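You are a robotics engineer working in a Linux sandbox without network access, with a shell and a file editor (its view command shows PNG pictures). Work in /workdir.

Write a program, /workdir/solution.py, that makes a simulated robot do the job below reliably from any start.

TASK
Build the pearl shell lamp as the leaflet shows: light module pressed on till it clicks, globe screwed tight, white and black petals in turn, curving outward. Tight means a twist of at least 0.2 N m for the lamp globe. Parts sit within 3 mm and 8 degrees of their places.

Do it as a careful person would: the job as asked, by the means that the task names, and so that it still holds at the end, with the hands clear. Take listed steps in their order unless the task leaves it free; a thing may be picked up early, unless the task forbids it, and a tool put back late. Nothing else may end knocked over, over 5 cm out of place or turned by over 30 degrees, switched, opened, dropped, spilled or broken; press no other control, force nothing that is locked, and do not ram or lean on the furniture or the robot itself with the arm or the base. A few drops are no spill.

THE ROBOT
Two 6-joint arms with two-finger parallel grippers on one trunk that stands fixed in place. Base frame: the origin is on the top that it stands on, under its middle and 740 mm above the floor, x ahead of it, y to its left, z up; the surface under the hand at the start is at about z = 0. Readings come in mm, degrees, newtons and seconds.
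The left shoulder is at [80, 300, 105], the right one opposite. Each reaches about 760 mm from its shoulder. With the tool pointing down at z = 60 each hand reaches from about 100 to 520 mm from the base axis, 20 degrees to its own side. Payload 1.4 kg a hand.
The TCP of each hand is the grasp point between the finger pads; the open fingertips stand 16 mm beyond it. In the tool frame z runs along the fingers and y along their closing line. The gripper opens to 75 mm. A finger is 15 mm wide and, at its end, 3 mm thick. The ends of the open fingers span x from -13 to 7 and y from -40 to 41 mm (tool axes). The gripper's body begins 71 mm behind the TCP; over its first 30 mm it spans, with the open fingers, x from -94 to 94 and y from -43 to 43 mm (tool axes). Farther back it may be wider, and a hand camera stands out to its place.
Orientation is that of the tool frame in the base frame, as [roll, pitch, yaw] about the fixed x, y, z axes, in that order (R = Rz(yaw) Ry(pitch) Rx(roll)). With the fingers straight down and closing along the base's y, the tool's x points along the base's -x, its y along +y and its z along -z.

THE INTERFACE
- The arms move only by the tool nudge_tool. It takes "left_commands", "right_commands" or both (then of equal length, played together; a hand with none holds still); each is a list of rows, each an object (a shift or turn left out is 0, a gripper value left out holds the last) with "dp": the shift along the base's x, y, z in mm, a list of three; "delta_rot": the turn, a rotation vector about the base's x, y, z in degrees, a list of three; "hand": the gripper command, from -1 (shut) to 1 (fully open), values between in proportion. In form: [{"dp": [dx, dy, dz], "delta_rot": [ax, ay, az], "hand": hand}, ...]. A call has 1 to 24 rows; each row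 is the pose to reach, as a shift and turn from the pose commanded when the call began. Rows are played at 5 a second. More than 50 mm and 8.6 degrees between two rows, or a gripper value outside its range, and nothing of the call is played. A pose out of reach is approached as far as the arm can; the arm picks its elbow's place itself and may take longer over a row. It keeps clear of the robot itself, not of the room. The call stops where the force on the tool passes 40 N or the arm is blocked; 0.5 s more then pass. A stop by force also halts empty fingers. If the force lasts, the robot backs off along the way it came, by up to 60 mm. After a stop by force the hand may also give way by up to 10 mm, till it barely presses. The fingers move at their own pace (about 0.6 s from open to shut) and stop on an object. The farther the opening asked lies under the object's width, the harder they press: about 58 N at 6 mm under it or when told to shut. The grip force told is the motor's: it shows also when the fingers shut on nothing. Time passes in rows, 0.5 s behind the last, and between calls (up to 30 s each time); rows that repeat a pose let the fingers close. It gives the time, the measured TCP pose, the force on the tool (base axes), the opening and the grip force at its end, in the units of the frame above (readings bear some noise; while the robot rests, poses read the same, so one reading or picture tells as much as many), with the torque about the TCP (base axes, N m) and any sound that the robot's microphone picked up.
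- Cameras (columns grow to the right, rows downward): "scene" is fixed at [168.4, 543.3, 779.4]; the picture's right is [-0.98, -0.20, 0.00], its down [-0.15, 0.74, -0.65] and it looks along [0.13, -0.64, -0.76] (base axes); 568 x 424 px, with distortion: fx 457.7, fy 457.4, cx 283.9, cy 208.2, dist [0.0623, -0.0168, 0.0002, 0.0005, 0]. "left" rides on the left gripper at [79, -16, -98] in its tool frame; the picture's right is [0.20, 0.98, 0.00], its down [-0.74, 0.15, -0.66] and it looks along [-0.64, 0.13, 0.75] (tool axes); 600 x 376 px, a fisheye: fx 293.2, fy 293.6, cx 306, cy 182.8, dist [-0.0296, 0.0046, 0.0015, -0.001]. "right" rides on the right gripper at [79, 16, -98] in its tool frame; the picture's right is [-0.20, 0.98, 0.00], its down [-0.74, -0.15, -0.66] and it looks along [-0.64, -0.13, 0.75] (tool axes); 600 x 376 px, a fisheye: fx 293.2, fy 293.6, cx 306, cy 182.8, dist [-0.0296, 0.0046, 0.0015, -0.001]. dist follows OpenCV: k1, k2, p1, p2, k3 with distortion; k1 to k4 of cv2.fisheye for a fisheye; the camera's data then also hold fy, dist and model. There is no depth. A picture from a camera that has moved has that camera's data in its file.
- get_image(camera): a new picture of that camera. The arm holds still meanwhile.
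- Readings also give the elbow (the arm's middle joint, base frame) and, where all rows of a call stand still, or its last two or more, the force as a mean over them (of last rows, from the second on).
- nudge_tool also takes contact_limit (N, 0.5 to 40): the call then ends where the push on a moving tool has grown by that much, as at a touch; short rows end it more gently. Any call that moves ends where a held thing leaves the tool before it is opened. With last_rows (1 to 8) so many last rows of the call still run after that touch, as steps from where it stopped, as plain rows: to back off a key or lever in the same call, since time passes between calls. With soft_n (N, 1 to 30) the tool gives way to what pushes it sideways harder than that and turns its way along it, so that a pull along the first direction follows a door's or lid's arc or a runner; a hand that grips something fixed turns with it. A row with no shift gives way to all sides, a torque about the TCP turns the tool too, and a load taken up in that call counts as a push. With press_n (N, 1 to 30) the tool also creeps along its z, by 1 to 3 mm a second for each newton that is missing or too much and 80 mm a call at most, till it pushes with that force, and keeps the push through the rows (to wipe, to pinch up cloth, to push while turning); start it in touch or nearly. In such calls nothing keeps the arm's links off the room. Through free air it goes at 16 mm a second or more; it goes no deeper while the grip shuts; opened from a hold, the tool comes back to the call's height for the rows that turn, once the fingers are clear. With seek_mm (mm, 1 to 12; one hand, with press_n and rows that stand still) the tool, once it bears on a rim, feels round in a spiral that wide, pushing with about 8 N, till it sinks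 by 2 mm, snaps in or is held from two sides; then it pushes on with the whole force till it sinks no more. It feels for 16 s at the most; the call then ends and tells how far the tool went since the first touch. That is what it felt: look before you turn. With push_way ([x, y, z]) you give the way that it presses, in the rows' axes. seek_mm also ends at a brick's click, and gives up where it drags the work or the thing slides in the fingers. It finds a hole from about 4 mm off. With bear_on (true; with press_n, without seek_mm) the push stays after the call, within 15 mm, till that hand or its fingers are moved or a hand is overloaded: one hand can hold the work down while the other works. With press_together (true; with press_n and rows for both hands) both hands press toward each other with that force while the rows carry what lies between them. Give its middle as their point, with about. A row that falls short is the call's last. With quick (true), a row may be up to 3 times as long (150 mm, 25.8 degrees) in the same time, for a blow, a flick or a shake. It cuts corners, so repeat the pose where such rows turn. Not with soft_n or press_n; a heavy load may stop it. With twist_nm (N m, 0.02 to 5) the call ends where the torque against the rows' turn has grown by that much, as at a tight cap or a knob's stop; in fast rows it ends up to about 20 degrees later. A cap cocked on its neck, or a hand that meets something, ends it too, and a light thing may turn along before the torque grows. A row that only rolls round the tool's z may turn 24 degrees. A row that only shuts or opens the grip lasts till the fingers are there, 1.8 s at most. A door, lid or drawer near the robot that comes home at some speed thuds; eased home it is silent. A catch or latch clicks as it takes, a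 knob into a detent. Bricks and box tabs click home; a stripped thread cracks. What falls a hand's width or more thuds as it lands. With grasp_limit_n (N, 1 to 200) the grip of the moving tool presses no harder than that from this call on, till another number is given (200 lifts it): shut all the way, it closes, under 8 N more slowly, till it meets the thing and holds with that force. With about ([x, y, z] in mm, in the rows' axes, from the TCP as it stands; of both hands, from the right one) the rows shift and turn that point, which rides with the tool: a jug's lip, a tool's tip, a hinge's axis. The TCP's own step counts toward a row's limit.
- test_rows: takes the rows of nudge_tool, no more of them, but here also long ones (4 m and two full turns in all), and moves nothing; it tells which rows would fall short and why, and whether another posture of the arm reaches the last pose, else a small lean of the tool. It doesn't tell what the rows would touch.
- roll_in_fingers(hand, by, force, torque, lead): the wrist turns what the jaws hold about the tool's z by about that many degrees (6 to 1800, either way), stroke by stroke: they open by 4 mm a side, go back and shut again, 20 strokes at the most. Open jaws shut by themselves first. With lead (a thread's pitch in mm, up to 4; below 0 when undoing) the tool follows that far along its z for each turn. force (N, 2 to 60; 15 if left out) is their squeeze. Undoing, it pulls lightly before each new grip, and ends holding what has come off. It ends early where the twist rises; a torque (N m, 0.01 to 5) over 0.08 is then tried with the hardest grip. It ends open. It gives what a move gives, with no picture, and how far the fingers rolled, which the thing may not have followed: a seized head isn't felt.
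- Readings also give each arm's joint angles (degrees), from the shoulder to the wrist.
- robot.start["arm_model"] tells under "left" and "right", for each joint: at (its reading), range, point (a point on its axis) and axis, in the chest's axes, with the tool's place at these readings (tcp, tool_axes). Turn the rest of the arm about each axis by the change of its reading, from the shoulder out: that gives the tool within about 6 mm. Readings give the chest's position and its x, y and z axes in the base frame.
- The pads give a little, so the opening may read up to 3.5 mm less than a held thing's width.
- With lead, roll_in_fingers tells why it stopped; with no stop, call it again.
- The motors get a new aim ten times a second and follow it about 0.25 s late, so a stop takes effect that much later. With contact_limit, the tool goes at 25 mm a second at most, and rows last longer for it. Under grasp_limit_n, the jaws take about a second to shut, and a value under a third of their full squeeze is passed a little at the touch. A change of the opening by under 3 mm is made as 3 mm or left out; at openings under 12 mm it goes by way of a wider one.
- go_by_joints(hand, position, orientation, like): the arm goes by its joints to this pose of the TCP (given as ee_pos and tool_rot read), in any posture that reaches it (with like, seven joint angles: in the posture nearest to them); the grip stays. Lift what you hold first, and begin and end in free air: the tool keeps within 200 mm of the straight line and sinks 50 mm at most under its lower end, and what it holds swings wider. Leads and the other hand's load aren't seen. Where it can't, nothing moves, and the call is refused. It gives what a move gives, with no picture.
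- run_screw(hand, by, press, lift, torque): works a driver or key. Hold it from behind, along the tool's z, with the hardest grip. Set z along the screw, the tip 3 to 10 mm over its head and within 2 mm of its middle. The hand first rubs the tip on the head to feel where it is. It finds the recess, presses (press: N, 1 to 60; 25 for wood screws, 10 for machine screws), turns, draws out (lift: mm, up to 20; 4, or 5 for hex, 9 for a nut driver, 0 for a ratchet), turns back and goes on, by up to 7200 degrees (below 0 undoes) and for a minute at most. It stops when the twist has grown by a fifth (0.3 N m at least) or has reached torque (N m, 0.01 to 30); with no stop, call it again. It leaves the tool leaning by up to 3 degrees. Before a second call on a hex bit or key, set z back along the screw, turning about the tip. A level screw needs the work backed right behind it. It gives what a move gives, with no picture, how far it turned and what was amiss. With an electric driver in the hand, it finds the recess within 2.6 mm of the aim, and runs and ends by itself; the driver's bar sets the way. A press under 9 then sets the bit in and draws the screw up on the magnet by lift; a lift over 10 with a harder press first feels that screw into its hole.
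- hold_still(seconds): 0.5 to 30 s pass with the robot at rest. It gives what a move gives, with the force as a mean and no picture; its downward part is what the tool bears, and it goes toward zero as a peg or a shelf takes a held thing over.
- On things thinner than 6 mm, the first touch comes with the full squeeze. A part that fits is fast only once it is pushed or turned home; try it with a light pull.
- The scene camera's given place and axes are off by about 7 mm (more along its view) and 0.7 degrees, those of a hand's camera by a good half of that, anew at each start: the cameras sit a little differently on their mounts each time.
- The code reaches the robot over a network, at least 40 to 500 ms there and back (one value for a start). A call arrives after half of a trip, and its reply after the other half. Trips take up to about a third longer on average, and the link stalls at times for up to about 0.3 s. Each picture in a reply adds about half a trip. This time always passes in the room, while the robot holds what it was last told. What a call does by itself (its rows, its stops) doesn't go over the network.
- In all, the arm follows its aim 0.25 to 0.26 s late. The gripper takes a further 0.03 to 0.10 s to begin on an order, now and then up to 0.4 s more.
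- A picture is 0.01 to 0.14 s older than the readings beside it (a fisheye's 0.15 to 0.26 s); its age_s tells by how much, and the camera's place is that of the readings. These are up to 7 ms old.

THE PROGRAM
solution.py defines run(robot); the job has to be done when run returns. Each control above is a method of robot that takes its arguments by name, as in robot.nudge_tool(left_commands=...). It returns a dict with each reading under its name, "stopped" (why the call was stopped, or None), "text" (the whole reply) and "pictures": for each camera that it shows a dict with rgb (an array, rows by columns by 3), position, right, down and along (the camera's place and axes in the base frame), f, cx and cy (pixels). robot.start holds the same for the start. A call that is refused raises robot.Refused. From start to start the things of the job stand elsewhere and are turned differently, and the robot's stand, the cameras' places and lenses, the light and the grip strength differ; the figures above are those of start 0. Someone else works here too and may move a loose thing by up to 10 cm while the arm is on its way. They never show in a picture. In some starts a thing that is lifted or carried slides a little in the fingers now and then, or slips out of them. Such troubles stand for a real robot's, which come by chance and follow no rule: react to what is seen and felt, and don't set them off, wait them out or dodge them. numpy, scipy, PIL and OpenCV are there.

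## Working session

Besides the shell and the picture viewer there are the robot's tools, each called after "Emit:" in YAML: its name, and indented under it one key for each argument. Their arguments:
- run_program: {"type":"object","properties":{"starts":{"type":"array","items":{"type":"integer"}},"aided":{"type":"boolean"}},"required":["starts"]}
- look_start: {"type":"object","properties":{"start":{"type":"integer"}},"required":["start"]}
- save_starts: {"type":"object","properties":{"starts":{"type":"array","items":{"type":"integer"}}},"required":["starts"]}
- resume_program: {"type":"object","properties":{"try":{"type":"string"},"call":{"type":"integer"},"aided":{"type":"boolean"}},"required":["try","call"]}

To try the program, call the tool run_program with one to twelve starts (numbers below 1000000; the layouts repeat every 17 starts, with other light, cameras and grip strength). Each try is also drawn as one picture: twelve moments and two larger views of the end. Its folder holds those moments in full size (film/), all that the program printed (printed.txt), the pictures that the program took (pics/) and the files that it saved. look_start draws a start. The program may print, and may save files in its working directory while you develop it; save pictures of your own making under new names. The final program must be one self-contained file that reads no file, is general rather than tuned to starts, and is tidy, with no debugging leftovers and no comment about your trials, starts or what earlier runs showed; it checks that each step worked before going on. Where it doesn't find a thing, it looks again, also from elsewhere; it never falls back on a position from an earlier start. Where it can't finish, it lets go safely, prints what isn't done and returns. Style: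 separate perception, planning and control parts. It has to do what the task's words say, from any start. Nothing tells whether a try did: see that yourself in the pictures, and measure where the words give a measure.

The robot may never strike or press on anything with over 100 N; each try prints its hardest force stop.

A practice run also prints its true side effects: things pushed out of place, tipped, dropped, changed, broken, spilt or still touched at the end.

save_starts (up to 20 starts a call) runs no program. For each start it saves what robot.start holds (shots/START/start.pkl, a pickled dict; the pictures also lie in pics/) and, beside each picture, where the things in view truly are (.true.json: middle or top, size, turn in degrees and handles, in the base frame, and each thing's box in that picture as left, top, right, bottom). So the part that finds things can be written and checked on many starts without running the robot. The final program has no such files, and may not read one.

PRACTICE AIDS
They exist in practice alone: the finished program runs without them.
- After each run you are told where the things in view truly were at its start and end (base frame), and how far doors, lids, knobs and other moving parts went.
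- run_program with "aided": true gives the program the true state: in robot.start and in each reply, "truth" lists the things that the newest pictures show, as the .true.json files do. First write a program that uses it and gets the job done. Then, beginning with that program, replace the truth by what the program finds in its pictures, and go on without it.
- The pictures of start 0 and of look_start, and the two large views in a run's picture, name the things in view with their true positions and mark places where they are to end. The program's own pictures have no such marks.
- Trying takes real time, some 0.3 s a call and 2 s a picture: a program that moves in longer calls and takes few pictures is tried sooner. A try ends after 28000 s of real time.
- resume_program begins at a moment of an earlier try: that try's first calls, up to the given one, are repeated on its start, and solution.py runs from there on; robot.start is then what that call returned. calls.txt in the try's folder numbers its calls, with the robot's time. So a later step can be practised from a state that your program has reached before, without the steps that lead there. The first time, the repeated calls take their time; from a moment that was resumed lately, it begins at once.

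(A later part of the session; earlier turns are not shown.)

```bash
cd /workdir; cat src/25_world.py
```

```text
# ---- the things on the table ----

WANTED = {"base": 1, "rack": 2, "globe": 1, "battery": 1, "module": 1, "white petal": 3, "black petal": 3}
BLOBS = {  # material, the height at which it shows, and the least and the most area there
    "rack": (WOOD, 15, 2500, 25000), "globe": (CREAM, 29, 1300, 12000), "battery": (BLUE, 22, 350, 5000),
    "module": (WHITE, 24, 300, 3200), "white petal": (PEARL, 10, 600, 9000), "black petal": (TEAL, 10, 500, 9000)}
LEAFLET_FOOT, LEAFLET_LEAN = 470.0, 0.73  # the leaflet stands behind the parts and leans back
ACROSS = np.arange(-700, 701, 25)  # the places along y at which the free depth of the table is kept
PETAL_RESTS = [  # hollow side up, hollow side down, and leaning on something with the tip or the tab
    shift(z=14) @ turn("x", 109), shift(z=2.5) @ turn("x", 74) @ turn("z", 180),
    shift(z=2.5) @ turn("x", 90), shift(z=22) @ turn("x", 119), shift(z=2.5) @ turn("x", 62) @ turn("z", 180)]


def is_petal(kind):
    return kind.endswith("petal")


def resting_poses(kind):
    """The poses, about the origin, in which a part rests steadily on the table."""
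    if is_petal(kind):
        return [shift(0, 50) @ rest for rest in PETAL_RESTS[:2]]
    shape = SHAPES[kind]
    lying = shift(-shape.middle[2], 0, shape.points[:, 0].max()) @ turn("y", 90)
    return [np.eye(4), lying] + [shift(z=2 * shape.middle[2]) @ turn("x", 180)] * (kind != "globe")


def in_work_area(points):
    x, y = points[..., 0], points[..., 1]
    return (x > 0) & (x < 640) & (abs(y) < 630)


@dataclass(eq=False)
class Thing:
    kind: str
    pose: np.ndarray
    sightings: list = field(default_factory=list)
    seat: np.ndarray = None  # once it is part of the lamp, its pose in the frame of the lamp's base

    def __post_init__(self):
        self.rest = self.pose

    @property
    def shape(self):
        return SHAPES[self.kind]

    @property
    def middle(self):
        return apply(self.pose, self.shape.middle)

    @property
    def evidence(self):
        """How strongly the pictures speak for this thing; one in which it is missing speaks against it."""
        return sum(s.seen * (s.match - 0.5) * 2 for s in self.sightings)

    @property
    def suits_its_colour(self):
        """Whether a petal is as light or as dark as its kind; in single pictures a black one may mirror the light."""
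        light = sum(s.seen * s.good * (s.tone + 0.1) for s in self.sightings) > 0
        return not is_petal(self.kind) or light == (self.kind == "white petal")

    def doubt(self, sideways, heading_spread, height=0.0, tilt=0.0, pivot=None):
        """The covariance of the pose of this thing, given in level axes about its middle."""
        turns = 0.1 if self.kind in ("battery", "module", "globe") and abs(self.pose[2, 2]) > 0.9 else heading_spread
        spreads = [sideways, sideways, max(height, 0.1), max(tilt, 0.1), max(tilt, 0.1), turns]
        return covariance(spreads, inv(self.pose) @ shift(*(self.middle if pivot is None else pivot)))

    def resting(self):
        """The pose in which the thing would rest, and the inverse covariance of its own about that.

        A petal may lean on something at any angle, but mostly touches the table somewhere.
        """
        if not is_petal(self.kind):
            return self.rest, inv(self.doubt(100, 60, 0.2, 0.1))
        points = apply(self.pose, self.shape.points)
        lowest = points[points[:, 2].argmin()]
        if lowest[2] > 6:
            return self.rest, inv(self.doubt(100, 60, 8, 15))
        return shift(z=-lowest[2]) @ self.pose, inv(self.doubt(100, 60, 0.7, 8, lowest))

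    def settle(self):
        """Moves the pose to where the sightings agree best."""
        sightings = [s for s in self.sightings if s.good]
        places = [s.arm.tool(s.joints) @ s.arm.mount @ s.pose for s in sightings]
        for width in (1e3, 8, 4, 4) if sightings else ():
            rest, information = self.resting()
            slope = information @ unscrew(inv(self.pose) @ rest)
            for sighting, error in zip(sightings, unscrew(inv(places) @ self.pose)):
                miss = sighting.offset - sighting.weights @ error
                weighted = sighting.weights.T / (1 + miss @ miss / width ** 2)
                information, slope = information + weighted @ sighting.weights, slope + weighted @ miss
            self.pose = self.pose @ screw(np.linalg.solve(information, slope))


@dataclass(eq=False)
class Load:
    """A part in a hand: the fingers' gap on it, its pose in the tool's frame, and that pose's covariance."""

    kind: str
    width: float
    pose: np.ndarray
    doubt: np.ndarray = field(default_factory=lambda: np.zeros((6, 6)))

    def fills(self, gap):
        return self.width - 3 < gap < self.width + 5

    def slack(self, size):
        """The covariance of a slide and a swing between the pads."""
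        return covariance(size * np.array([1, 0.2, 1, 0.4, 1.5, 0.4]), inv(self.pose) @ shift(z=8))

    def best_fit(self, view, camera, search, others, wobble):
        """The part as a picture from this pose in the tool's frame shows it, even if it has swung or slid.

        To its own hand's camera, the near end of the globe mirrors the gripper.
        """
        shape, fits = SHAPES[self.kind], []
        if self.kind == "globe" and not others:
            shape = Ends([shape], self.pose, 8)
        for swing, drop in ((0, 0), (10, 0), (-10, 0), (0, 6), (22, 0), (-22, 0), (38, 0), (-38, 0)):
            guess = inv(camera) @ shift(z=8 + drop) @ turn("y", swing) @ shift(z=-8) @ self.pose
            fits.append(sight(view, shape, guess, search, others, wobble))
            if fits[0].quality > 0.7:
                break
        return max(fits, key=lambda fit: fit.quality + (0.35 if fit.good else 0.1) * (fit is fits[0]))

    def take_in(self, fit, camera, blur):
        miss = fit.offset - fit.weights @ unscrew(inv(camera @ fit.pose) @ self.pose)
        for size in (0.2, 1.5, 8):
            doubt = self.doubt + self.slack(size)
            spread = inv(fit.weights @ (doubt + blur) @ fit.weights.T + np.eye(6))
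            if miss @ spread @ miss < 20:
                break
        gain = doubt @ fit.weights.T @ spread
        self.pose, self.doubt = self.pose @ screw(gain @ miss), doubt - gain @ fit.weights @ doubt

    def refine(self, view, camera, others=(), wobble=(0.3, 0.1)):
        """Corrects the pose by a picture taken from this pose in the tool's frame; tells whether the part was seen."""
        search = self.doubt + self.slack(1.5) + covariance(np.repeat(wobble, 3), inv(self.pose) @ camera)
        fit = self.best_fit(view, camera, search, others, wobble)
        if fit.good:
            self.take_in(fit, camera, 0)
        return fit.good

    def follow(self, view, camera, others):
        """The same for a picture from the other hand, which tells little of the part's distance."""
        fit = self.best_fit(view, camera, self.doubt + self.slack(0.7), others, (0.2, 0.05))
        seen = fit.seen * fit.match > 0.15
        if seen:
            depth = 0.3 * np.r_[(inv(self.pose) @ camera)[:3, 3], 0, 0, 0]
            self.take_in(fit, camera, np.outer(depth, depth))
        return seen

    def swing_like(self, other):
        """Takes on another estimate's turn about the pads."""
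        pads = np.array([0, 0, 8.0])
        self.pose = shift(*pads) @ make_pose(np.zeros(3), other.pose[:3, :3]) @ shift(*-apply(inv(self.pose), pads))


class Ends:
    """Shapes at a pose in the tool's frame, of which only the outline beyond some depth along the tool counts."""

    def __init__(self, shapes, pose, depth):
        self.shapes, self.pose, self.depth = shapes, pose, depth
        self.points = self.skin = shapes[0].points[4:]
        self.middle = np.zeros(3)

    def outline(self, eye):
        points, *rest = map(np.concatenate, zip(*(shape.outline(eye) for shape in self.shapes)))
        return [values[apply(self.pose, points)[:, 2] > self.depth] for values in (points, *rest)]


def slot_of(seat):
    return round(heading(seat[:2, 3]) / 60) % 6


def levelled(pose):
    return shift(*pose[:2, 3]) @ turn("z", heading(pose[:, 0]))


def nearest_turn(pose, like):
    """Of the six poses in which the base looks the same, the one nearest to another."""
    return pose @ turn("z", 60 * round(wrapped(heading(like[:, 0]) - heading(pose[:, 0])) / 60))


def hexagon_pose(view):
    """The base's pose from its ring of slots in one picture, or None."""
    marks = view.on_plane(view.slots[0], BASE_TOP)
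    marks = marks[in_work_area(marks)]
    ring = apply(turn("z", np.arange(6) * 60.0), [[SLOT_RING, 0, BASE_TOP]])[:, 0]
    best, fewest = None, 2
    for one, other in itertools.permutations(marks, 2):
        if abs(norm(other - one) - SLOT_RING) < 12:
            pose = shift(*(one + other) / 2) @ turn("z", heading(other - one) - 120) @ shift(*-(ring[0] + ring[1]) / 2)
            misses = norm(apply(pose, ring)[:, None] - marks, axis=2).min(1)
            count = np.sum(np.maximum(1 - (misses / 20) ** 2, 0))
            if count > fewest + 0.3:
                best, fewest = pose, count - 0.3
    return best


def blob_guesses(view, kind, chances, tumbled):
    """For each patch of a thing's colour in a picture, the poses in which the thing might lie there."""
    material, height, least, most = BLOBS[kind]
    kin = {PEARL: [WHITE], WHITE: [BRASS, PEARL] if tumbled else [BRASS]}.get(material, [])
    mask = (cv2.blur(chances[..., [material, *kin]].sum(-1), (3, 3)) > 0.5) & (view.free > 0)
    mask = (binary_fill_holes(mask) if material == WHITE else mask).astype(np.uint8)
    count, labels, boxes, _ = cv2.connectedComponentsWithStats(cv2.morphologyEx(mask, cv2.MORPH_OPEN, np.ones((3, 3))))
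    eye = view.pose[:3, 3]
    for label in np.flatnonzero((boxes[:, 4] > 60) & (boxes[:, 4] < 40000) & (np.arange(count) > 0)):
        points = view.on_plane(view.camera.grid[labels == label], height)
        areas = norm(points - eye, axis=1) ** 3 / (eye[2] - height) / view.camera.focal.prod()
        centre = np.average(points, 0, areas)
        if not (least < areas.sum() < most and in_work_area(centre)) or norm(centre - eye) > 3 * eye[2]:
            continue
        if material == WHITE and chances[labels == label][:, WHITE].mean() < (0.03 if tumbled else 0.3):
            continue
        along = np.linalg.eigh(np.cov(points[:, :2].T, aweights=areas))[1][:, 1]
        frame = shift(*centre[:2]) @ turn("z", heading(along))
        low, high = np.percentile(apply(inv(frame), points)[:, 0], [0.5, 99.5])
        if kind == "rack":
            poses = [frame @ shift(x) for x in (low + 110, high - 110)]
        elif is_petal(kind):
            poses = [frame @ turn("z", a) @ shift(0, 56) @ rest for a in (90, -90) for rest in PETAL_RESTS]
        elif kind == "module" and tumbled:
            away = unit((centre - eye) * [1, 1, 0])
            poses = [shift(*far * away) @ frame @ rest for far in (0, 7, 14) for rest in resting_poses(kind)[::2]]
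        else:
            upright, lying, *upside_down = resting_poses(kind)
            rolled = [turn("z", a) @ shift(-5 * (kind == "globe")) @ lying for a in range(0, 360, 30)]
            rests = rolled + [upright, *upside_down] if tumbled else rolled if kind == "globe" else [upright]
            poses = list(frame @ np.array(rests))
        yield areas.sum() / norm(centre - eye), centre, poses


class World:
    """The arms' calibration and the things that have been found."""

    def __init__(self, start):
        self.arms = {side: ArmModel(side, start) for side in SIDES}
        self.things = []
        self.loads = dict.fromkeys(SIDES)
        self.mounts = []
        self.free_ahead = np.full(len(ACROSS), LEAFLET_FOOT)
        self.fallen = set()  # the kinds of part that may have tumbled
        self.mishaps = {side: np.zeros((0, 6)) for side in SIDES}  # the postures in which steps have failed
        self.barred = {side: np.zeros((0, 6)) for side in SIDES}  # and those that an arm could not pass

    def all(self, kind):
        return [thing for thing in self.things if thing.kind == kind]

    def loose(self, kind):
        return [thing for thing in self.all(kind) if thing.seat is None]

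    @property
    def base(self):
        return self.all("base")[0]

    @property
    def fitted(self):
        return [thing for thing in self.things if thing.seat is not None]

    @property
    def open_slots(self):
        taken = [slot_of(thing.seat) for thing in self.fitted if is_petal(thing.kind)]
        return [slot for slot in range(6) if slot not in taken]

    def move_lamp(self, pose):
        self.base.pose = levelled(pose)
        for thing in self.fitted:
            thing.pose = self.base.pose @ thing.seat

    def sight_lamp(self, view):
        """The lamp's pose by one picture, or None. It bears the arm's errors there, and so holds for moves nearby."""
        for slack in (3, 8):
            sighting = self.sight(view, self.base, self.base.doubt(slack, slack / 2, 2.0, 1.0))
            if sighting.marks >= 2 or sighting.match > 0.65 and sighting.seen + 0.2 * sighting.marks > 0.28:
                return view.pose @ sighting.pose
        return None

    def find_lamp(self, view):
        """Follows the lamp to where a picture shows it; tells whether it does."""
        before, pose = self.base.pose, hexagon_pose(view)
        if pose is not None:
            self.move_lamp(nearest_turn(pose, before))
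        pose = self.sight_lamp(view)
        self.move_lamp(before if pose is None else pose)
        return pose is not None

    def sight_fitted(self, view, thing):
        """The pose of a fitted part in the frame of its seat, or None if the picture doesn't show it."""
        lamp = self.sight_lamp(view)
        if lamp is None:
            return None
        kept, thing.pose = thing.pose, lamp @ thing.seat
        sighting = self.sight(view, thing, thing.doubt(1.5, 2, 3, 2.5))
        seat, thing.pose = thing.pose, kept
        return inv(seat) @ view.pose @ sighting.pose if sighting.good else None

    def note_free_table(self):
        """The table is free of the leaflet at least as far ahead as a part has lain nearby."""
        for thing in self.things:
            if thing.evidence > 1:
                ahead = apply(thing.pose, thing.shape.points)[:, 0].max() + 25
                self.free_ahead = np.maximum(self.free_ahead, ahead - abs(ACROSS - thing.middle[1]) / 5)

    def missing(self):
        kinds = [thing.kind for thing in [*self.things, *self.loads.values()] if thing]
        return [kind for kind, count in WANTED.items() if kinds.count(kind) < count]

    def sight(self, view, thing, doubt, **options):
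        """Fits a thing in a picture, minding what stands before it."""
        camera = inv(view.pose)
        middle = apply(camera, thing.middle)
        load = self.loads[view.arm.side]
        others = [(SHAPES[load.kind], inv(view.arm.mount) @ load.pose)] if load else []
        for other in self.things:
            place = apply(camera, other.middle)
            apart = np.radians(angle_between(place, middle))
            if other is not thing and apart < other.shape.radius / norm(place) + thing.shape.radius / norm(middle):
                others.append((other.shape, camera @ other.pose))
        return sight(view, thing.shape, camera @ thing.pose, doubt, others, **options)

    def locate(self, thing, views, slack, wobble=(0.4, 0.12), most=99):
        """Fits a thing in the nearest pictures that show it, and sets its pose from them."""
        ranked = []
        for view in views:
            pose = view.pose
            shown = view.shows(apply(inv(pose) @ thing.pose, thing.shape.points[::3])).mean()
            if shown > 0.3 and norm(thing.middle - pose[:3, 3]) < min(700, 3.5 * pose[2, 3]):
                ranked.append((norm(thing.middle - pose[:3, 3]) / shown, len(ranked), view))
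        tilt = 1.5 * slack if is_petal(thing.kind) else 0.2 * slack
        doubt = thing.doubt(slack, 1.5 * slack if thing.kind != "rack" else 0.6 * slack, 0.5 * slack, tilt)
        thing.sightings = [self.sight(view, thing, doubt, wobble=wobble) for *_, view in sorted(ranked)[:most]]
        thing.settle()

    def find_mount(self, views):
        """Finds where a camera sits from the outline of the fingers before it."""
        arm, fingers = views[0].arm, Ends(finger_shapes(views[0].gap), np.eye(4), -36)
        for spreads in ([4, 0.5], [1.5, 0.4]):
            doubt = covariance(np.repeat(spreads, 3), arm.mount)
            found = [sight(view, fingers, inv(arm.mount), doubt, wobble=(0.3, 0.05)) for view in views]
            self.mounts = [s for s in self.mounts if s.arm is not arm] + [s for s in found if s.good]
            self.calibrate()

    def calibrate(self):
        """Adjusts both arms' models and the things' poses together, so that all sightings agree."""
        things = [thing for thing in self.things if any(s.good for s in thing.sightings)]
        arms, size = list(self.arms.values()), len(ArmModel.SPREAD)
        pairs = [(k, s) for k, thing in enumerate(things) for s in thing.sightings if s.good]
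        owners, sightings = zip(*pairs + [(-1, s) for s in self.mounts]) if pairs or self.mounts else ((), ())
        if not sightings:
            return
        owners, joints = np.array(owners), np.array([s.joints for s in sightings])
        undo, weights = inv([s.pose for s in sightings]), np.array([s.weights for s in sightings])
        offsets, first = np.array([s.offset for s in sightings]), np.array([s.arm is arms[0] for s in sightings])
        starts = np.array([thing.pose for thing in things] + [np.eye(4)])
        rests, holds = zip(*[thing.resting() for thing in things], (np.eye(4), np.eye(6)))
        rests, holds = inv(rests), np.linalg.cholesky(holds).swapaxes(1, 2)

        def misfit(values):
            poses = starts @ screw(values[2 * size:].reshape(-1, 6))
            relative = np.zeros((len(sightings), 4, 4))
            for arm, own, chosen in zip(arms, values[:2 * size].reshape(2, size), (first, ~first)):
                arm.values = own
                in_tool = inv(arm.tool(joints[chosen])) @ poses[owners[chosen]]
                in_tool[owners[chosen] < 0] = np.eye(4)
                relative[chosen] = inv(arm.mount) @ in_tool
            misses = (weights @ unscrew(undo @ relative)[..., None])[..., 0] - offsets
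            misses /= (1 + np.sum(misses ** 2, 1, keepdims=True) / 16) ** 0.35
            priors = [(arm.values - arm.EXPECTED) / arm.SPREAD for arm in arms]
            return np.concatenate([misses.ravel(), (holds @ unscrew(rests @ poses)[..., None]).ravel(), *priors])

        values = np.concatenate([arm.values for arm in arms] + [np.zeros(6 * len(starts))])
        values = least_squares(misfit, values, x_scale="jac", ftol=1e-3, max_nfev=15).x
        misfit(values)
        for thing, step in zip(things, values[2 * size:].reshape(-1, 6)):
            thing.pose = thing.pose @ screw(step)

    def find_base(self, views):
        """Finds the base by its slots, even while the arms are not yet calibrated."""
        found = []
        for view in views:
            pose = hexagon_pose(view)
            if pose is not None:
                guess = Thing("base", pose)
                fit = sight(view, guess.shape, inv(view.pose) @ pose, guess.doubt(8, 4, 15, 4))
                if fit.marks >= 3 and fit.match > 0.5:
                    found.append((fit.marks + fit.match, view.pose @ fit.pose, view))
        if found:
            best = max(found, key=lambda find: find[0])[1]
            base = Thing("base", levelled(best))
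            self.things.append(base)
            for _, pose, view in found:
                expected = inv(view.pose) @ nearest_turn(pose, best)
                base.sightings.append(sight(view, base.shape, expected, base.doubt(2, 1, 2, 1)))

    def find(self, kinds, views, wobble=(0.4, 0.12), since=0):
        """Looks for missing things in the pictures from one on; a find has to fit in all that show its place."""
        patches = {kind: [] for kind in kinds}
        for view in views[since:]:
            chances = beliefs(view.colours(view.rgb))
            for kind in kinds:
                patches[kind] += [(*guess, view) for guess in blob_guesses(view, kind, chances, kind in self.fallen)]
        for kind in kinds:
            found = []
            for _, centre, poses, view in sorted(patches[kind], key=lambda patch: -patch[0]):
                sure = self.all(kind) + [thing for thing in found if thing.evidence > 1.5]
                if not any(self.covers(thing, centre) for thing in sure):
                    found += self.best_guess(kind, poses, view, views, wobble)
            for thing in sorted(found, key=lambda thing: -thing.evidence):
                if kind in self.missing() and not any(self.same(thing, other) for other in self.things):
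                    self.things.append(thing)
        self.note_free_table()

    @staticmethod
    def covers(thing, point):
        along = apply(inv(thing.pose), point)
        return abs(along[0]) < 110 and abs(along[1]) < 25 if thing.kind == "rack" else (
            norm((point - thing.middle)[:2]) < 22)

    @staticmethod
    def same(thing, other):
        """Whether a find takes the place of another thing."""
        if "rack" in (thing.kind, other.kind):
            return thing.kind == other.kind and World.covers(thing, other.middle)
        inside = norm(apply(other.pose, other.shape.skin) - thing.middle, axis=1).min() < 10
        return norm(thing.middle - other.middle) < 18 or inside and thing.kind in ("battery", "module", "globe")

    def best_guess(self, kind, poses, view, views, wobble):
        guesses = [Thing(kind, pose) for pose in poses]
        guesses.sort(key=lambda guess: -likeness(view, guess))
        for guess in guesses[:4]:
            self.locate(guess, [view], 6, wobble)
        guesses = [guess for guess in guesses[:4] if guess.evidence > 0]
        for guess in guesses:
            for slack in (6, 3):
                self.locate(guess, views, slack, wobble, most=4)
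        guesses = [guess for guess in guesses if guess.evidence > 0.4 and guess.suits_its_colour]

        def merit(guess):
            on_edge = guess.pose[2, 0] ** 2 * is_petal(kind)
            return guess.evidence * (0.5 + likeness(view, guess)) * (1 - 0.5 * on_edge)

        return sorted(guesses, key=merit)[-1:]


def likeness(view, thing):
    """How well the colours in a picture suit a thing in its present pose, each material counting alike."""
    pose, shape = inv(view.pose) @ thing.pose, thing.shape
    faces = shape.facing(inv(pose)[:3, 3]) & (shape.materials != TABLE)
    if not faces.any():
        return 0.0
    materials = shape.materials[faces]
    colours = view.colours(sample(view.rgb, view.camera.project(apply(pose, shape.centres[faces]))[None])[0])
    chances = beliefs(colours, materials)[np.arange(len(materials)), materials]
    return sum(chances[materials == material].mean() for material in set(materials))
```

```bash
cd /workdir; cat src/30_room.py
```

```text
# ======================================================================================
# PLANNING: free space, paths, grasps and the way of each part to the lamp
# ======================================================================================

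OPEN = 75.0
PARKED = np.array([-45.0, -30, 97, 70, 90, 0])
JOINT_WEIGHTS = np.array([1.5, 1.3, 1.0, 0.9, 0.9, 0.7])
FAR = 30.0  # clearances beyond this are not told apart

# Bodies are lists of balls: x, y, z, radius.
ARM_BALLS = [
    np.array([(0, 0, z, 38) for z in (60, 110, 160, 210)] + [(0, 0, 264, 48)]),
    np.array([(x, 0, 60, 38) for x in (20, 70, 120, 170, 210)]),
    np.array([(0, 0, 0, 44), (37, 0, 0, 40)]),
    np.array([(0, 0, 0, 40)])]
BERTH = np.outer([20] * 5 + [48, 48, 42], [0, 0, 0, 1])  # the robot keeps the other arm so far from the lower links
PALM_BALLS = np.array([(x, y, -82, 22) for x in (-76, -45, -14) for y in (-27, 0, 27)]
                      + [(-44, 0, z, 33) for z in (-110, -135)] + [(25, 0, -106, 18), (52, 0, -104, 20)])
BODY_BALLS = np.array(  # the arms' mounts and the mast, with the margin that the robot keeps from them
    [(57, (300 + y) * side, 35, 48) for side in (1, -1) for y in (-68, -34, 0, 34, 68)]
    + [(68, 300, 100, 63), (68, -300, 100, 63), (-2, 0, 42, 60)]
    + [(-4, 0, z, 50) for z in range(70, 700, 35)], float)


@lru_cache(maxsize=64)
def hand_balls(side, gap):
    balls = []
    for z in (14.5, 10, 5, 0, -6, -13, -21, -30, -41, -54):
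        back, front, *edges = (np.interp(z, FINGER_SECTIONS[:, 0], column) for column in FINGER_SECTIONS.T[1:])
        size = (edges[2] - edges[1]) / 2
        for x in np.linspace(back + size * 0.6, front - size * 0.8, int((front - back) / (2 * size + 1)) + 2):
            inner, outer = (np.interp(x, (back, front), pair) for pair in (edges[:2], edges[:1:-1]))
            radius = max((outer - inner) / 2, 0.7 * size)
            balls += [(x, way * (gap / 2 + inner + radius), z, radius) for way in (1, -1)]
    return np.r_[balls, PALM_BALLS, [(*ArmModel.MOUNT * [1, SIDES[side], 1], 16)]]


@lru_cache(maxsize=None)
def part_balls(kind):
    points = thinned(SHAPES[kind].skin, 12.0)
    return np.c_[points, np.full(len(points), 3.0)]


def placed(pose, balls):
    points = apply(pose, balls[:, :3])
    return np.concatenate([points, np.broadcast_to(balls[:, 3:], points.shape[:-1] + (1,))], -1)


def gap_between(balls, others):
    """The least gap between each of several bodies and one other body."""
    flat = balls.reshape(-1, 4)
    gaps = (cdist(flat[:, :3], others[:, :3]) - others[:, 3]).min(1) - flat[:, 3]
    return gaps.reshape(balls.shape[:-1]).min(-1)


@dataclass
class Posture:
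    """An arm's joints, the gap of its fingers, and the balls of what it holds, in the tool's frame."""

    joints: np.ndarray
    gap: float = OPEN
    load: np.ndarray = field(default_factory=lambda: np.zeros((0, 4)))


def arm_balls(arm, posture):
    """The balls of the upper arm, of the rest of the arm, and of the hand with its load."""
    *links, tool = arm.links(posture.joints)
    upper, *lower = (placed(link, balls) for link, balls in zip(links, ARM_BALLS))
    return upper, np.concatenate(lower, -2), placed(tool, np.r_[hand_balls(arm.side, round(posture.gap)), posture.load])


class Room:
    """The free space of one arm among the things and beside the other arm."""

    def __init__(self, world, side, things, other=None):
        self.world, self.side, self.arm = world, side, world.arms[side]
        self.cloud = cKDTree(np.concatenate([[0 * UP]] + [apply(thing.pose, thing.shape.skin) for thing in things]))
        self.height = self.cloud.maxes[2]
        upper, lower, hand = arm_balls(world.arms[other_side(side)], other or Posture(PARKED))
        self.other = np.concatenate([upper, lower, hand], -2).reshape(-1, 4)
        self.bodies = np.r_[BODY_BALLS, np.concatenate([upper, lower + BERTH, hand], -2).reshape(-1, 4)]

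    def gaps(self, joints, gap, load=None):
        """For each row of joint angles, how far the arm keeps from the table, the leaflet, the things and the robot."""
        posture = Posture(joints, gap) if load is None else Posture(joints, gap, load)
        upper, lower, hand = arm_balls(self.arm, posture)
        balls = np.concatenate([upper, lower, hand], 1)
        x, y, z, radius = np.moveaxis(balls, -1, 0)
        table = z - radius + 3 * (radius < 3)
        ahead = np.interp(y, ACROSS, self.world.free_ahead) - x
        leaflet = np.where(z - radius < 290, (ahead + LEAFLET_LEAN * z) * 0.8 - radius, FAR)
        things = np.full(z.shape, FAR)
        for chosen, size in ((radius < 8, 8), (radius >= 8, 45)):
            chosen &= z - radius < self.height + FAR
            things[chosen] = self.cloud.query(balls[chosen][:, :3], distance_upper_bound=FAR + size)[0] - radius[chosen]
        balls = balls[:, upper.shape[1]:]
        near = cdist(self.bodies[:, :3], balls[:, [0, 5, 7, 8, -1], :3].reshape(-1, 3)).min(1) < 330
        bodies = gap_between(balls, self.bodies[near]) if near.any() else np.full(len(joints), FAR)
        own = norm(hand[:, :, None, :3] - upper[:, None, :, :3], axis=-1) - hand[:, :, None, 3] - upper[:, None, :, 3]
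        barred = cdist(joints, self.world.barred[self.side]).min(1, initial=FAR)
        berth = gap_between(np.concatenate([upper, lower + BERTH], 1), self.other)
        gaps = np.c_[table.min(1), leaflet.min(1), things.min(1), bodies, own.min((1, 2)), barred, berth]
        return np.minimum(gaps, FAR)

    def clearance(self, joints, gap, load=None):
        return self.gaps(joints, gap, load).min(1)

    def free(self, joints, least, gap, load=None):
        """Which of many rows of joint angles leave this much clearance."""
        chunks = [self.clearance(joints[first:first + 50], gap, load) for first in range(0, len(joints), 50)]
        return np.concatenate([[], *chunks]) > least

    def wariness(self, joints):
        """A cost for each row of joint angles that grows with the steps that have failed near it."""
        return 2 * np.nan_to_num(np.exp(-(cdist(joints, self.world.mishaps[self.side]) / 15) ** 2)).sum(1)

    def costs(self, stations, least=0.0):
        """The cost of each candidate that has to pass all stations, each of tool poses and a gap.

        It rises steeply before the joints' limits, the stretched arm and the least clearance.
        """
        joints = [self.arm.joints_for(tools) for tools, _ in stations]
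        margin = np.min([joint_margin(q) for q in joints], 0)
        elbow = np.nan_to_num(np.min([q[:, 2] for q in joints], 0))
        room = np.where((margin > 1.5) & (elbow > 21), FAR, -np.inf)
        for q, (_, gaps) in zip(joints, stations):
            gaps = np.broadcast_to(gaps, room.shape)
            for gap in np.unique(gaps):
                chosen = (gaps == gap) & (room > least)
                if chosen.any():
                    room[chosen] = np.minimum(room[chosen], self.clearance(q[chosen], gap))
        cost = (np.interp(margin, (1.5, 4, 8, 16, 40), (12, 3, 1, 0.5, 0.2))
                + np.interp(room - least, (0, 2, 3, 5, 10, 30), (16, 6, 3, 1.5, 0.7, 0.2))
                + np.interp(elbow, (21, 28, 40, 55), (12, 3, 1, 0))
                + np.max([self.wariness(q) for q in joints], 0))
        return np.where(room > least, cost, np.inf)

    def path(self, start, goal, gap, load=None):
        """Joint angles to pass on the way from start to goal, or None."""
        ends = np.array([start, goal])
        tools = self.arm.tool(ends)
        nodes = [ends, self.arm.joints_for(tools @ shift(z=-50))]
        nodes += [self.arm.joints_for(shift(z=rise) @ tools) for rise in (40, 90, 160)]
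        for posture in ([-25, 95, 70, 90], [-10, 70, 75, 90], [-50, 110, 60, 90]):
            nodes.append(np.c_[ends[:, 0], [posture] * 2, ends[:, 5]])
        random = np.random.default_rng(0)
        for extra, care in ((0, 1 / 8), (0, 1 / 25), (40, 1 / 25), (150, 1 / 25)):
            nodes.append(start + random.random((extra, 1)) * (goal - start) + random.normal(0, 25, (extra, 6)))
            points = np.concatenate(nodes)
            points = np.r_[ends, points[2:][joint_margin(points[2:]) > 3]]
            gaps = self.gaps(points, gap, load)
            room = np.maximum(gaps.min(1, keepdims=True), np.minimum(gaps, 4))
            usable = (gaps.min(1) > 8) | (np.arange(len(points)) < 2)
            way = self.shortest_way(points[usable], room[usable], partial(self.passable, gap, load, care))
            if way is not None:
                return way
        return None

    @staticmethod
    def shortest_way(points, room, passable):
        queue, reached = [(0.0, 0.0, 0, [])], set()
        lengths = cdist(points * JOINT_WEIGHTS, points * JOINT_WEIGHTS) + 5
        for _ in range(600):
            if not queue:
                break
            _, length, node, way = heapq.heappop(queue)
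            if node in reached or way and not passable(points[[way[-1], node]], room[[way[-1], node]]):
                continue
            if node == 1:
                return points[way[1:] + [1]]
            reached.add(node)
            for onward in set(range(len(points))) - reached:
                total = length + lengths[node, onward]
                heapq.heappush(queue, (total + lengths[onward, 1] * (onward != 1), total, onward, way + [node]))
        return None

    def passable(self, gap, load, care, ends, room):
        """Whether a straight move of the joints keeps well clear; from tight ends, what is asked grows with care."""
        travel = 7 * norm((ends[1] - ends[0]) * JOINT_WEIGHTS)
        share = np.linspace(0, 1, int(travel / 20) + 3)[1:-1, None]
        needed = np.minimum(room[0] + share * travel * care, room[1] + (1 - share) * travel * care) - 1
        joints = ends[0] + share * (ends[1] - ends[0])
        return all((self.gaps(joints[k::3], gap, load) > np.minimum(needed[k::3], 20)).all()
                   for k in (1, 0, 2) if len(share) > k)


def other_side(side):
    return "right" if side == "left" else "left"


def nearer_first(point):
    return sorted(SIDES, key=lambda side: -SIDES[side] * point[1])
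```

```bash
cd /workdir; sed -n 1,270p src/35_routes.py
```

```text
# ---- grasps and routes ----

APPROACH = 65.0  # how far before a grasp the hand stops to look
HOVER = 14.0  # how far above its seat's mouth a part is held for the last look
STANDOFF = 22.0  # the same for a petal, at which the other hand looks
PAD = shift(1, 0, -8)  # from the middle of the pads to the tool
PINCH_SLOPE = 25.0
SIDE_LEAN = np.array([0.35, 0.87, 0])  # the share of its lean that a petal keeps while it hops along its slot
PETAL_HOLDS = [  # where a petal can be taken edge to edge, its width there, and how much that is disliked
    (shift(z=7), 15.0, 0), (shift(0, 8, 62) @ turn("x", -21), 41.5, 4), (shift(0, 0.4, 25) @ turn("x", -3), 28.0, 7)]
ROUND_PARTS = {  # the width, the opening to take it with, and the heights at which the pads may hold it
    "battery": (27.0, 46, (33.0, 9.0)), "module": (35.5, 54, (15.0, 7.0)), "globe": (56.5, OPEN, (47.0, 31.0))}
FINGERTIP = shift(0, 0, -16)
MODULE_TOP = 87.0
SOCKET_HOLD, GLOBE_HOLD = 57.0, 93.0  # the heights at which the base and the globe are turned
GLOBE_LOOSE, GLOBE_TIGHT = 53.0, 44.0  # the height of the globe's foot before and after it is screwed down
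STROKE_STEP, STROKE_MOST = 6.0, 144.0
LAY_COST = 12.0
SEATS = {  # the height of each round part's foot where it begins to enter and where it is let go, and its lean
    "battery": (SOCKET_TOP, BASE_TOP, 12.0), "module": (80.0, SOCKET_TOP, -10.0), "globe": (86.0, 58.0, -6.0)}


@dataclass(eq=False)
class Grasp:
    """The tool's pose in a part's frame, the fingers' gap before and after, and how much it is disliked.

    Where the squeeze turns the part square with the pads, squared is the tool's pose after that.
    """

    tool: np.ndarray
    opening: float
    width: float
    cost: float = 0.0
    squared: np.ndarray = None


@dataclass(eq=False)
class Step:
    """One action with a part: pick, pass (to the other hand), lay (down) or fit (into the lamp).

    A part that is laid down is let go at its pose and comes to rest at its seat.
    """

    action: str
    side: str
    grasp: Grasp
    pose: np.ndarray
    cost: float
    seat: np.ndarray = None

    @property
    def tool(self):
        return self.pose @ self.grasp.tool


@lru_cache(maxsize=None)
def round_grasps(kind):
    """Grasps across the diameter, from the top (tilt 0) round to the bottom."""
    width, opening, heights = ROUND_PARTS[kind]
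    return [Grasp(shift(z=height) @ turn("x", 180) @ turn("y", tilt) @ PAD, opening, width,
                  min(abs(wrapped(tilt, 180 if kind != "globe" else 90)), 45) / 30)
            for height in heights for tilt in range(-180, 180, 15)]


@lru_cache(maxsize=None)
def edge_grasps():
    """Grasps across a petal's tab, or else its blade, from either face, leaning along it and, if need be, askew."""
    grasps = []
    for (place, width, worse), face, flip, lean, (depth, low), (roll, askew), (room, tight) in itertools.product(
            PETAL_HOLDS, (1, -1), (0, 180), range(-45, 61, 15), ((6.5, 0), (4, 0.4), (2.2, 1.5), (1.2, 3)),
            ((0, 0), (12, 0), (-12, 0), (0, 20), (0, -20), (24, 0), (-24, 0)), ((19, 0), (10, 0.7))):
        if worse and (askew or abs(roll) > 12) or not worse and depth < 2:
            continue
        square = turn("z", -90 * face) @ turn("y", 90) @ turn("z", 180) @ turn("y", lean) @ turn("z", flip)
        square = square @ shift(z=depth - 16)
        cost = worse + abs(lean) / 60 + low + (roll / 12) ** 2 + abs(askew) / 10 + tight + flip / 300
        grasps.append(Grasp(place @ turn("z", roll) @ turn("y", askew) @ square, width + room, width, cost,
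                            place @ square))
    return grasps


@lru_cache(maxsize=None)
def pinch_grasps():
    """Grasps on both faces of a petal's blade, from its tip and swung to either side."""
    along = shift(0, 12.4, 72) @ turn("x", 180 - PINCH_SLOPE)
    return [Grasp(along @ turn("y", swing) @ turn("z", flip) @ PAD, 36, 3.8, (swing / 40) ** 2)
            for swing in range(-75, 76, 15) for flip in (0, 180)]


def part_turns(kind):
    """The turns about its own axis that leave a part looking the same."""
    return turn("z", np.zeros(1) if is_petal(kind) else np.arange(0.0, 360, 15))


def slot_pose(base, slot):
    """The pose of a petal in a slot, its hollow side outward."""
    return base @ turn("z", 60.0 * slot - 90) @ shift(0, SLOT_RING, BASE_TOP - TAB_DEPTH)


@dataclass
class Entry:
    """How a part finds its seat: it leans, and lands short of the mouth on its lowest edge.

    It then goes one way along x till it sinks in, is set upright and is lowered to its full depth.
    """

    lean: np.ndarray
    landing: np.ndarray
    way: float
    depth: float

    def pose(self, mouth, place, share=1.0):
        return mouth @ shift(*place) @ screw(np.r_[0, 0, 0, share * self.lean])


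def entry_for(kind, grasp):
    """The way leads away from the wrist. A peg leans into it, a cap leans back."""
    way = -1.0 if apply(grasp.tool, inv(WRIST_TO_TOOL)[:3, 3])[0] > 0 else 1.0
    if is_petal(kind):
        return Entry(np.array([20, 15 * way, 0]), np.array([-3.7 * way, 0.8, 0]), way, TAB_DEPTH)
    mouth, rest, lean = SEATS[kind]
    return Entry(np.array([0, lean * way, 0]), np.array([-2.5 * way, 0, 0]), way, mouth - rest)


def best_steps(action, side, grasps, poses, costs):
    """For each grasp, the step with its cheapest pose; costs has a row for each pose."""
    return [Step(action, side, grasp, poses[column.argmin()], column.min() + grasp.cost)
            for grasp, column in zip(grasps, costs.reshape(len(poses), -1).T) if column.min() < np.inf]


def tools_for(poses, grasps):
    return (poses[:, None] @ np.array([grasp.tool for grasp in grasps])).reshape(-1, 4, 4)


def pick_steps(room, kind, pose, grasps=None, action="pick"):
    """The ways in which one hand can take a part that lies at this pose, or lay it there."""
    if grasps is None:
        grasps = edge_grasps() if is_petal(kind) else round_grasps(kind)
    poses = pose @ part_turns(kind)
    tools, openings = tools_for(poses, grasps), np.tile([grasp.opening for grasp in grasps], len(poses))
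    costs = np.full(len(tools), np.inf)
    down = (tools[:, 2, 2] < -0.3) & (abs(tools[:, 2, 1]) < 0.6)
    costs[down] = room.costs([(station[down], openings[down]) for station in (
        tools, tools @ shift(z=-12), tools @ shift(z=-30), tools @ shift(z=-APPROACH), shift(z=45) @ tools)])
    return best_steps(action, room.side, grasps, poses, costs + 1.5 * (1 + tools[:, 2, 2]) + abs(tools[:, 2, 1]))


def fit_steps(room, kind, seat, grasps=None):
    """The ways in which one hand can set a part into its seat and leave it there."""
    if grasps is None:
        grasps = pinch_grasps() if is_petal(kind) else round_grasps(kind)
    poses = seat @ part_turns(kind)
    tools = tools_for(poses, grasps)
    widths = np.tile([round(grasp.width) for grasp in grasps], len(poses))
    loose = np.minimum(widths + 20, OPEN)
    entries = [entry_for(kind, grasp) for grasp in grasps]

    def entering(height, share=1.0, along=1.0):
        places = [entry.pose(shift(z=entry.depth + height), along * entry.landing, share) for entry in entries]
        return (poses[:, None] @ np.array(places) @ np.array([grasp.tool for grasp in grasps])).reshape(-1, 4, 4)

    stations = [(shift(z=2) @ tools, loose), (tools @ shift(z=-25), loose), (tools @ shift(z=-50), loose),
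                (entering(0), widths)]
    if is_petal(kind):
        stations += [(entering(12), widths), (entering(STANDOFF, 0.5), widths), (entering(0, SIDE_LEAN, -1), widths)]
        costs = 3 * (1 + tools[:, 2, 2])
    else:
        stations += [(entering(HOVER + 10), widths)]
        blind = ((entering(0) @ room.arm.mount)[:, 2, 3] < 110) | (angle_between(tools[:, :3, 2], -UP) > 55)
        end_on = [kind == "globe" and angle_between((grasp.tool @ room.arm.mount)[:3, 3] - 40 * UP, UP) < 22
                  for grasp in grasps]
        costs = 3 * (1 + tools[:, 2, 2]) + 9 * blind + 3 * np.tile(end_on, len(poses))
    return best_steps("fit", room.side, grasps, poses, costs + room.costs(stations, -1.0))


def hands_apart(side, grasp, other_grasp):
    """The gap between two hands on one part, while the second comes and the first leaves."""
    gaps = []
    for back, other_back in ((0, 0), (0, 25), (0, APPROACH), (25, 0), (APPROACH, 0)):
        giver = placed(grasp.tool @ shift(z=-back), hand_balls(side, round(min(grasp.width + 16, OPEN))))
        taker = hand_balls(other_side(side), round(other_grasp.opening))
        gaps.append(gap_between(placed(other_grasp.tool @ shift(z=-other_back), taker), giver))
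    return min(gaps)


class Planner:
    """Chooses the next step that brings a part nearer to one of its seats."""

    def __init__(self, world, kind, seats):
        self.world, self.kind, self.seats = world, kind, seats
        self.rooms = {side: Room(world, side, world.things) for side in SIDES}
        self.fits = {side: sorted((step for seat, extra in seats for step in self.priced(side, seat, extra)),
                                  key=lambda step: step.cost) for side in SIDES}

    def priced(self, side, seat, extra, grasps=None):
        steps = fit_steps(self.rooms[side], self.kind, seat, grasps)
        for step in steps:
            step.cost += extra
        return steps

    def from_table(self, pose, rooms=None, may_lay=True):
        """The best way to pick up a part; its cost includes all that has to follow."""
        picks = [step for room in (rooms or self.rooms).values() for step in pick_steps(room, self.kind, pose)]
        ranked = []
        for pick in picks:
            direct = [fit.cost for fit in self.fits[pick.side] if fit.grasp is pick.grasp]
            passed = [fit.cost + 4 for fit in self.fits[other_side(pick.side)][:1]]
            ranked.append((pick.cost + min(direct + passed + [20]), len(ranked), pick))
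        best = None
        for hope, _, pick in sorted(ranked)[:40 if may_lay else 3]:
            if best is not None and hope > best.cost - 0.7:
                break
            onward = self.from_hand(pick.side, pick.grasp, pick.pose if may_lay else None, quick=True)
            if onward is not None and (best is None or pick.cost + onward.cost < best.cost):
                best = Step("pick", pick.side, pick.grasp, pick.pose, pick.cost + onward.cost)
        return best

    def from_hand(self, side, grasp, lay_like=None, quick=False):
        """The best next step for a part in a hand; it may be laid down if a resting pose is given."""
        steps = []
        if not is_petal(self.kind) or grasp.width < 10:
            steps += [step for seat, extra in self.seats for step in self.priced(side, seat, extra, [grasp])]
        if not any(step.cost < 8 for step in steps):
            steps += self.passes(side, grasp, [(fit.cost, fit.grasp) for fit in self.fits[other_side(side)][:12]])
        if not any(step.cost < 20 for step in steps):
            if grasp.width < 10:
                steps += self.passes_back(side, grasp)
            elif lay_like is not None and any(self.fits.values()):
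                steps += [Step("lay", side, grasp, None, 20)] if quick else self.lay_steps(side, grasp, lay_like)
        return min(steps, key=lambda step: step.cost, default=None)

    def passes_back(self, side, grasp):
        """The hand-over after which the other hand holds a pinched petal by its tab again."""
        return self.passes(side, grasp, [(16 + hold.cost, hold) for hold in edge_grasps() if hold.cost < 0.7])

    def passes(self, side, grasp, wishes):
        """The best hand-over to one of these grasps of the other hand, each given with its cost."""
        options = []
        for cost, wish in wishes:
            for spin in turn("z", np.zeros(1) if is_petal(self.kind) else np.array([90.0, 270.0])):
                taking = Grasp(spin @ wish.tool, wish.opening, wish.width)
                gap = hands_apart(side, grasp, taking)
                if gap > 5:
                    options.append((cost + 2 + 10 / gap, len(options), taking))
        best = None
        for cost, _, taking in sorted(options)[:6]:
            if best is None or cost < best.cost - 2:
                pose, strain = self.meeting(side, grasp, taking)
                if pose is not None and (best is None or cost + strain < best.cost):
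                    best = Step("pass", other_side(side), taking, pose, cost + strain)
        return [best] if best else []

    def meeting(self, side, grasp, taking):
        """A pose of the part in the air at which both hands can hold it, and how strained that is."""
        random, count = np.random.default_rng(0), 2500
        sign, other = SIDES[side], other_side(side)
        tools = (turn("z", -sign * random.uniform(0, 130, count)) @ turn("y", random.uniform(85, 180, count))
                 @ turn("z", random.uniform(0, 360, count)))
        poses = tools @ inv(grasp.tool)
        poses[:, :3, 3] = random.uniform([200, -130, 120], [400, 130, 280], (count, 3))
        stations = {hand: [poses @ hold.tool @ shift(z=-back) for back in (0, APPROACH + 10)]
                    for hand, hold in ((side, grasp), (other, taking))}
        joints = {hand: [self.world.arms[hand].joints_for(tools) for tools in stations[hand]] for hand in stations}
        margin = np.min([joint_margin(q) for hand in joints for q in joints[hand]], 0)
        gaze = sum(np.maximum((stations[hand][0] @ self.world.arms[hand].mount)[:, 2, :3] @ [0, -0.45, 1] + 0.7, 0)
                   for hand in stations)
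        wary = sum(self.rooms[hand].wariness(joints[hand][0]) for hand in joints)
        hope = 20 / np.maximum(margin - 4, 0.1) + gaze + wary + poses[:, 2, 3] / 300
```

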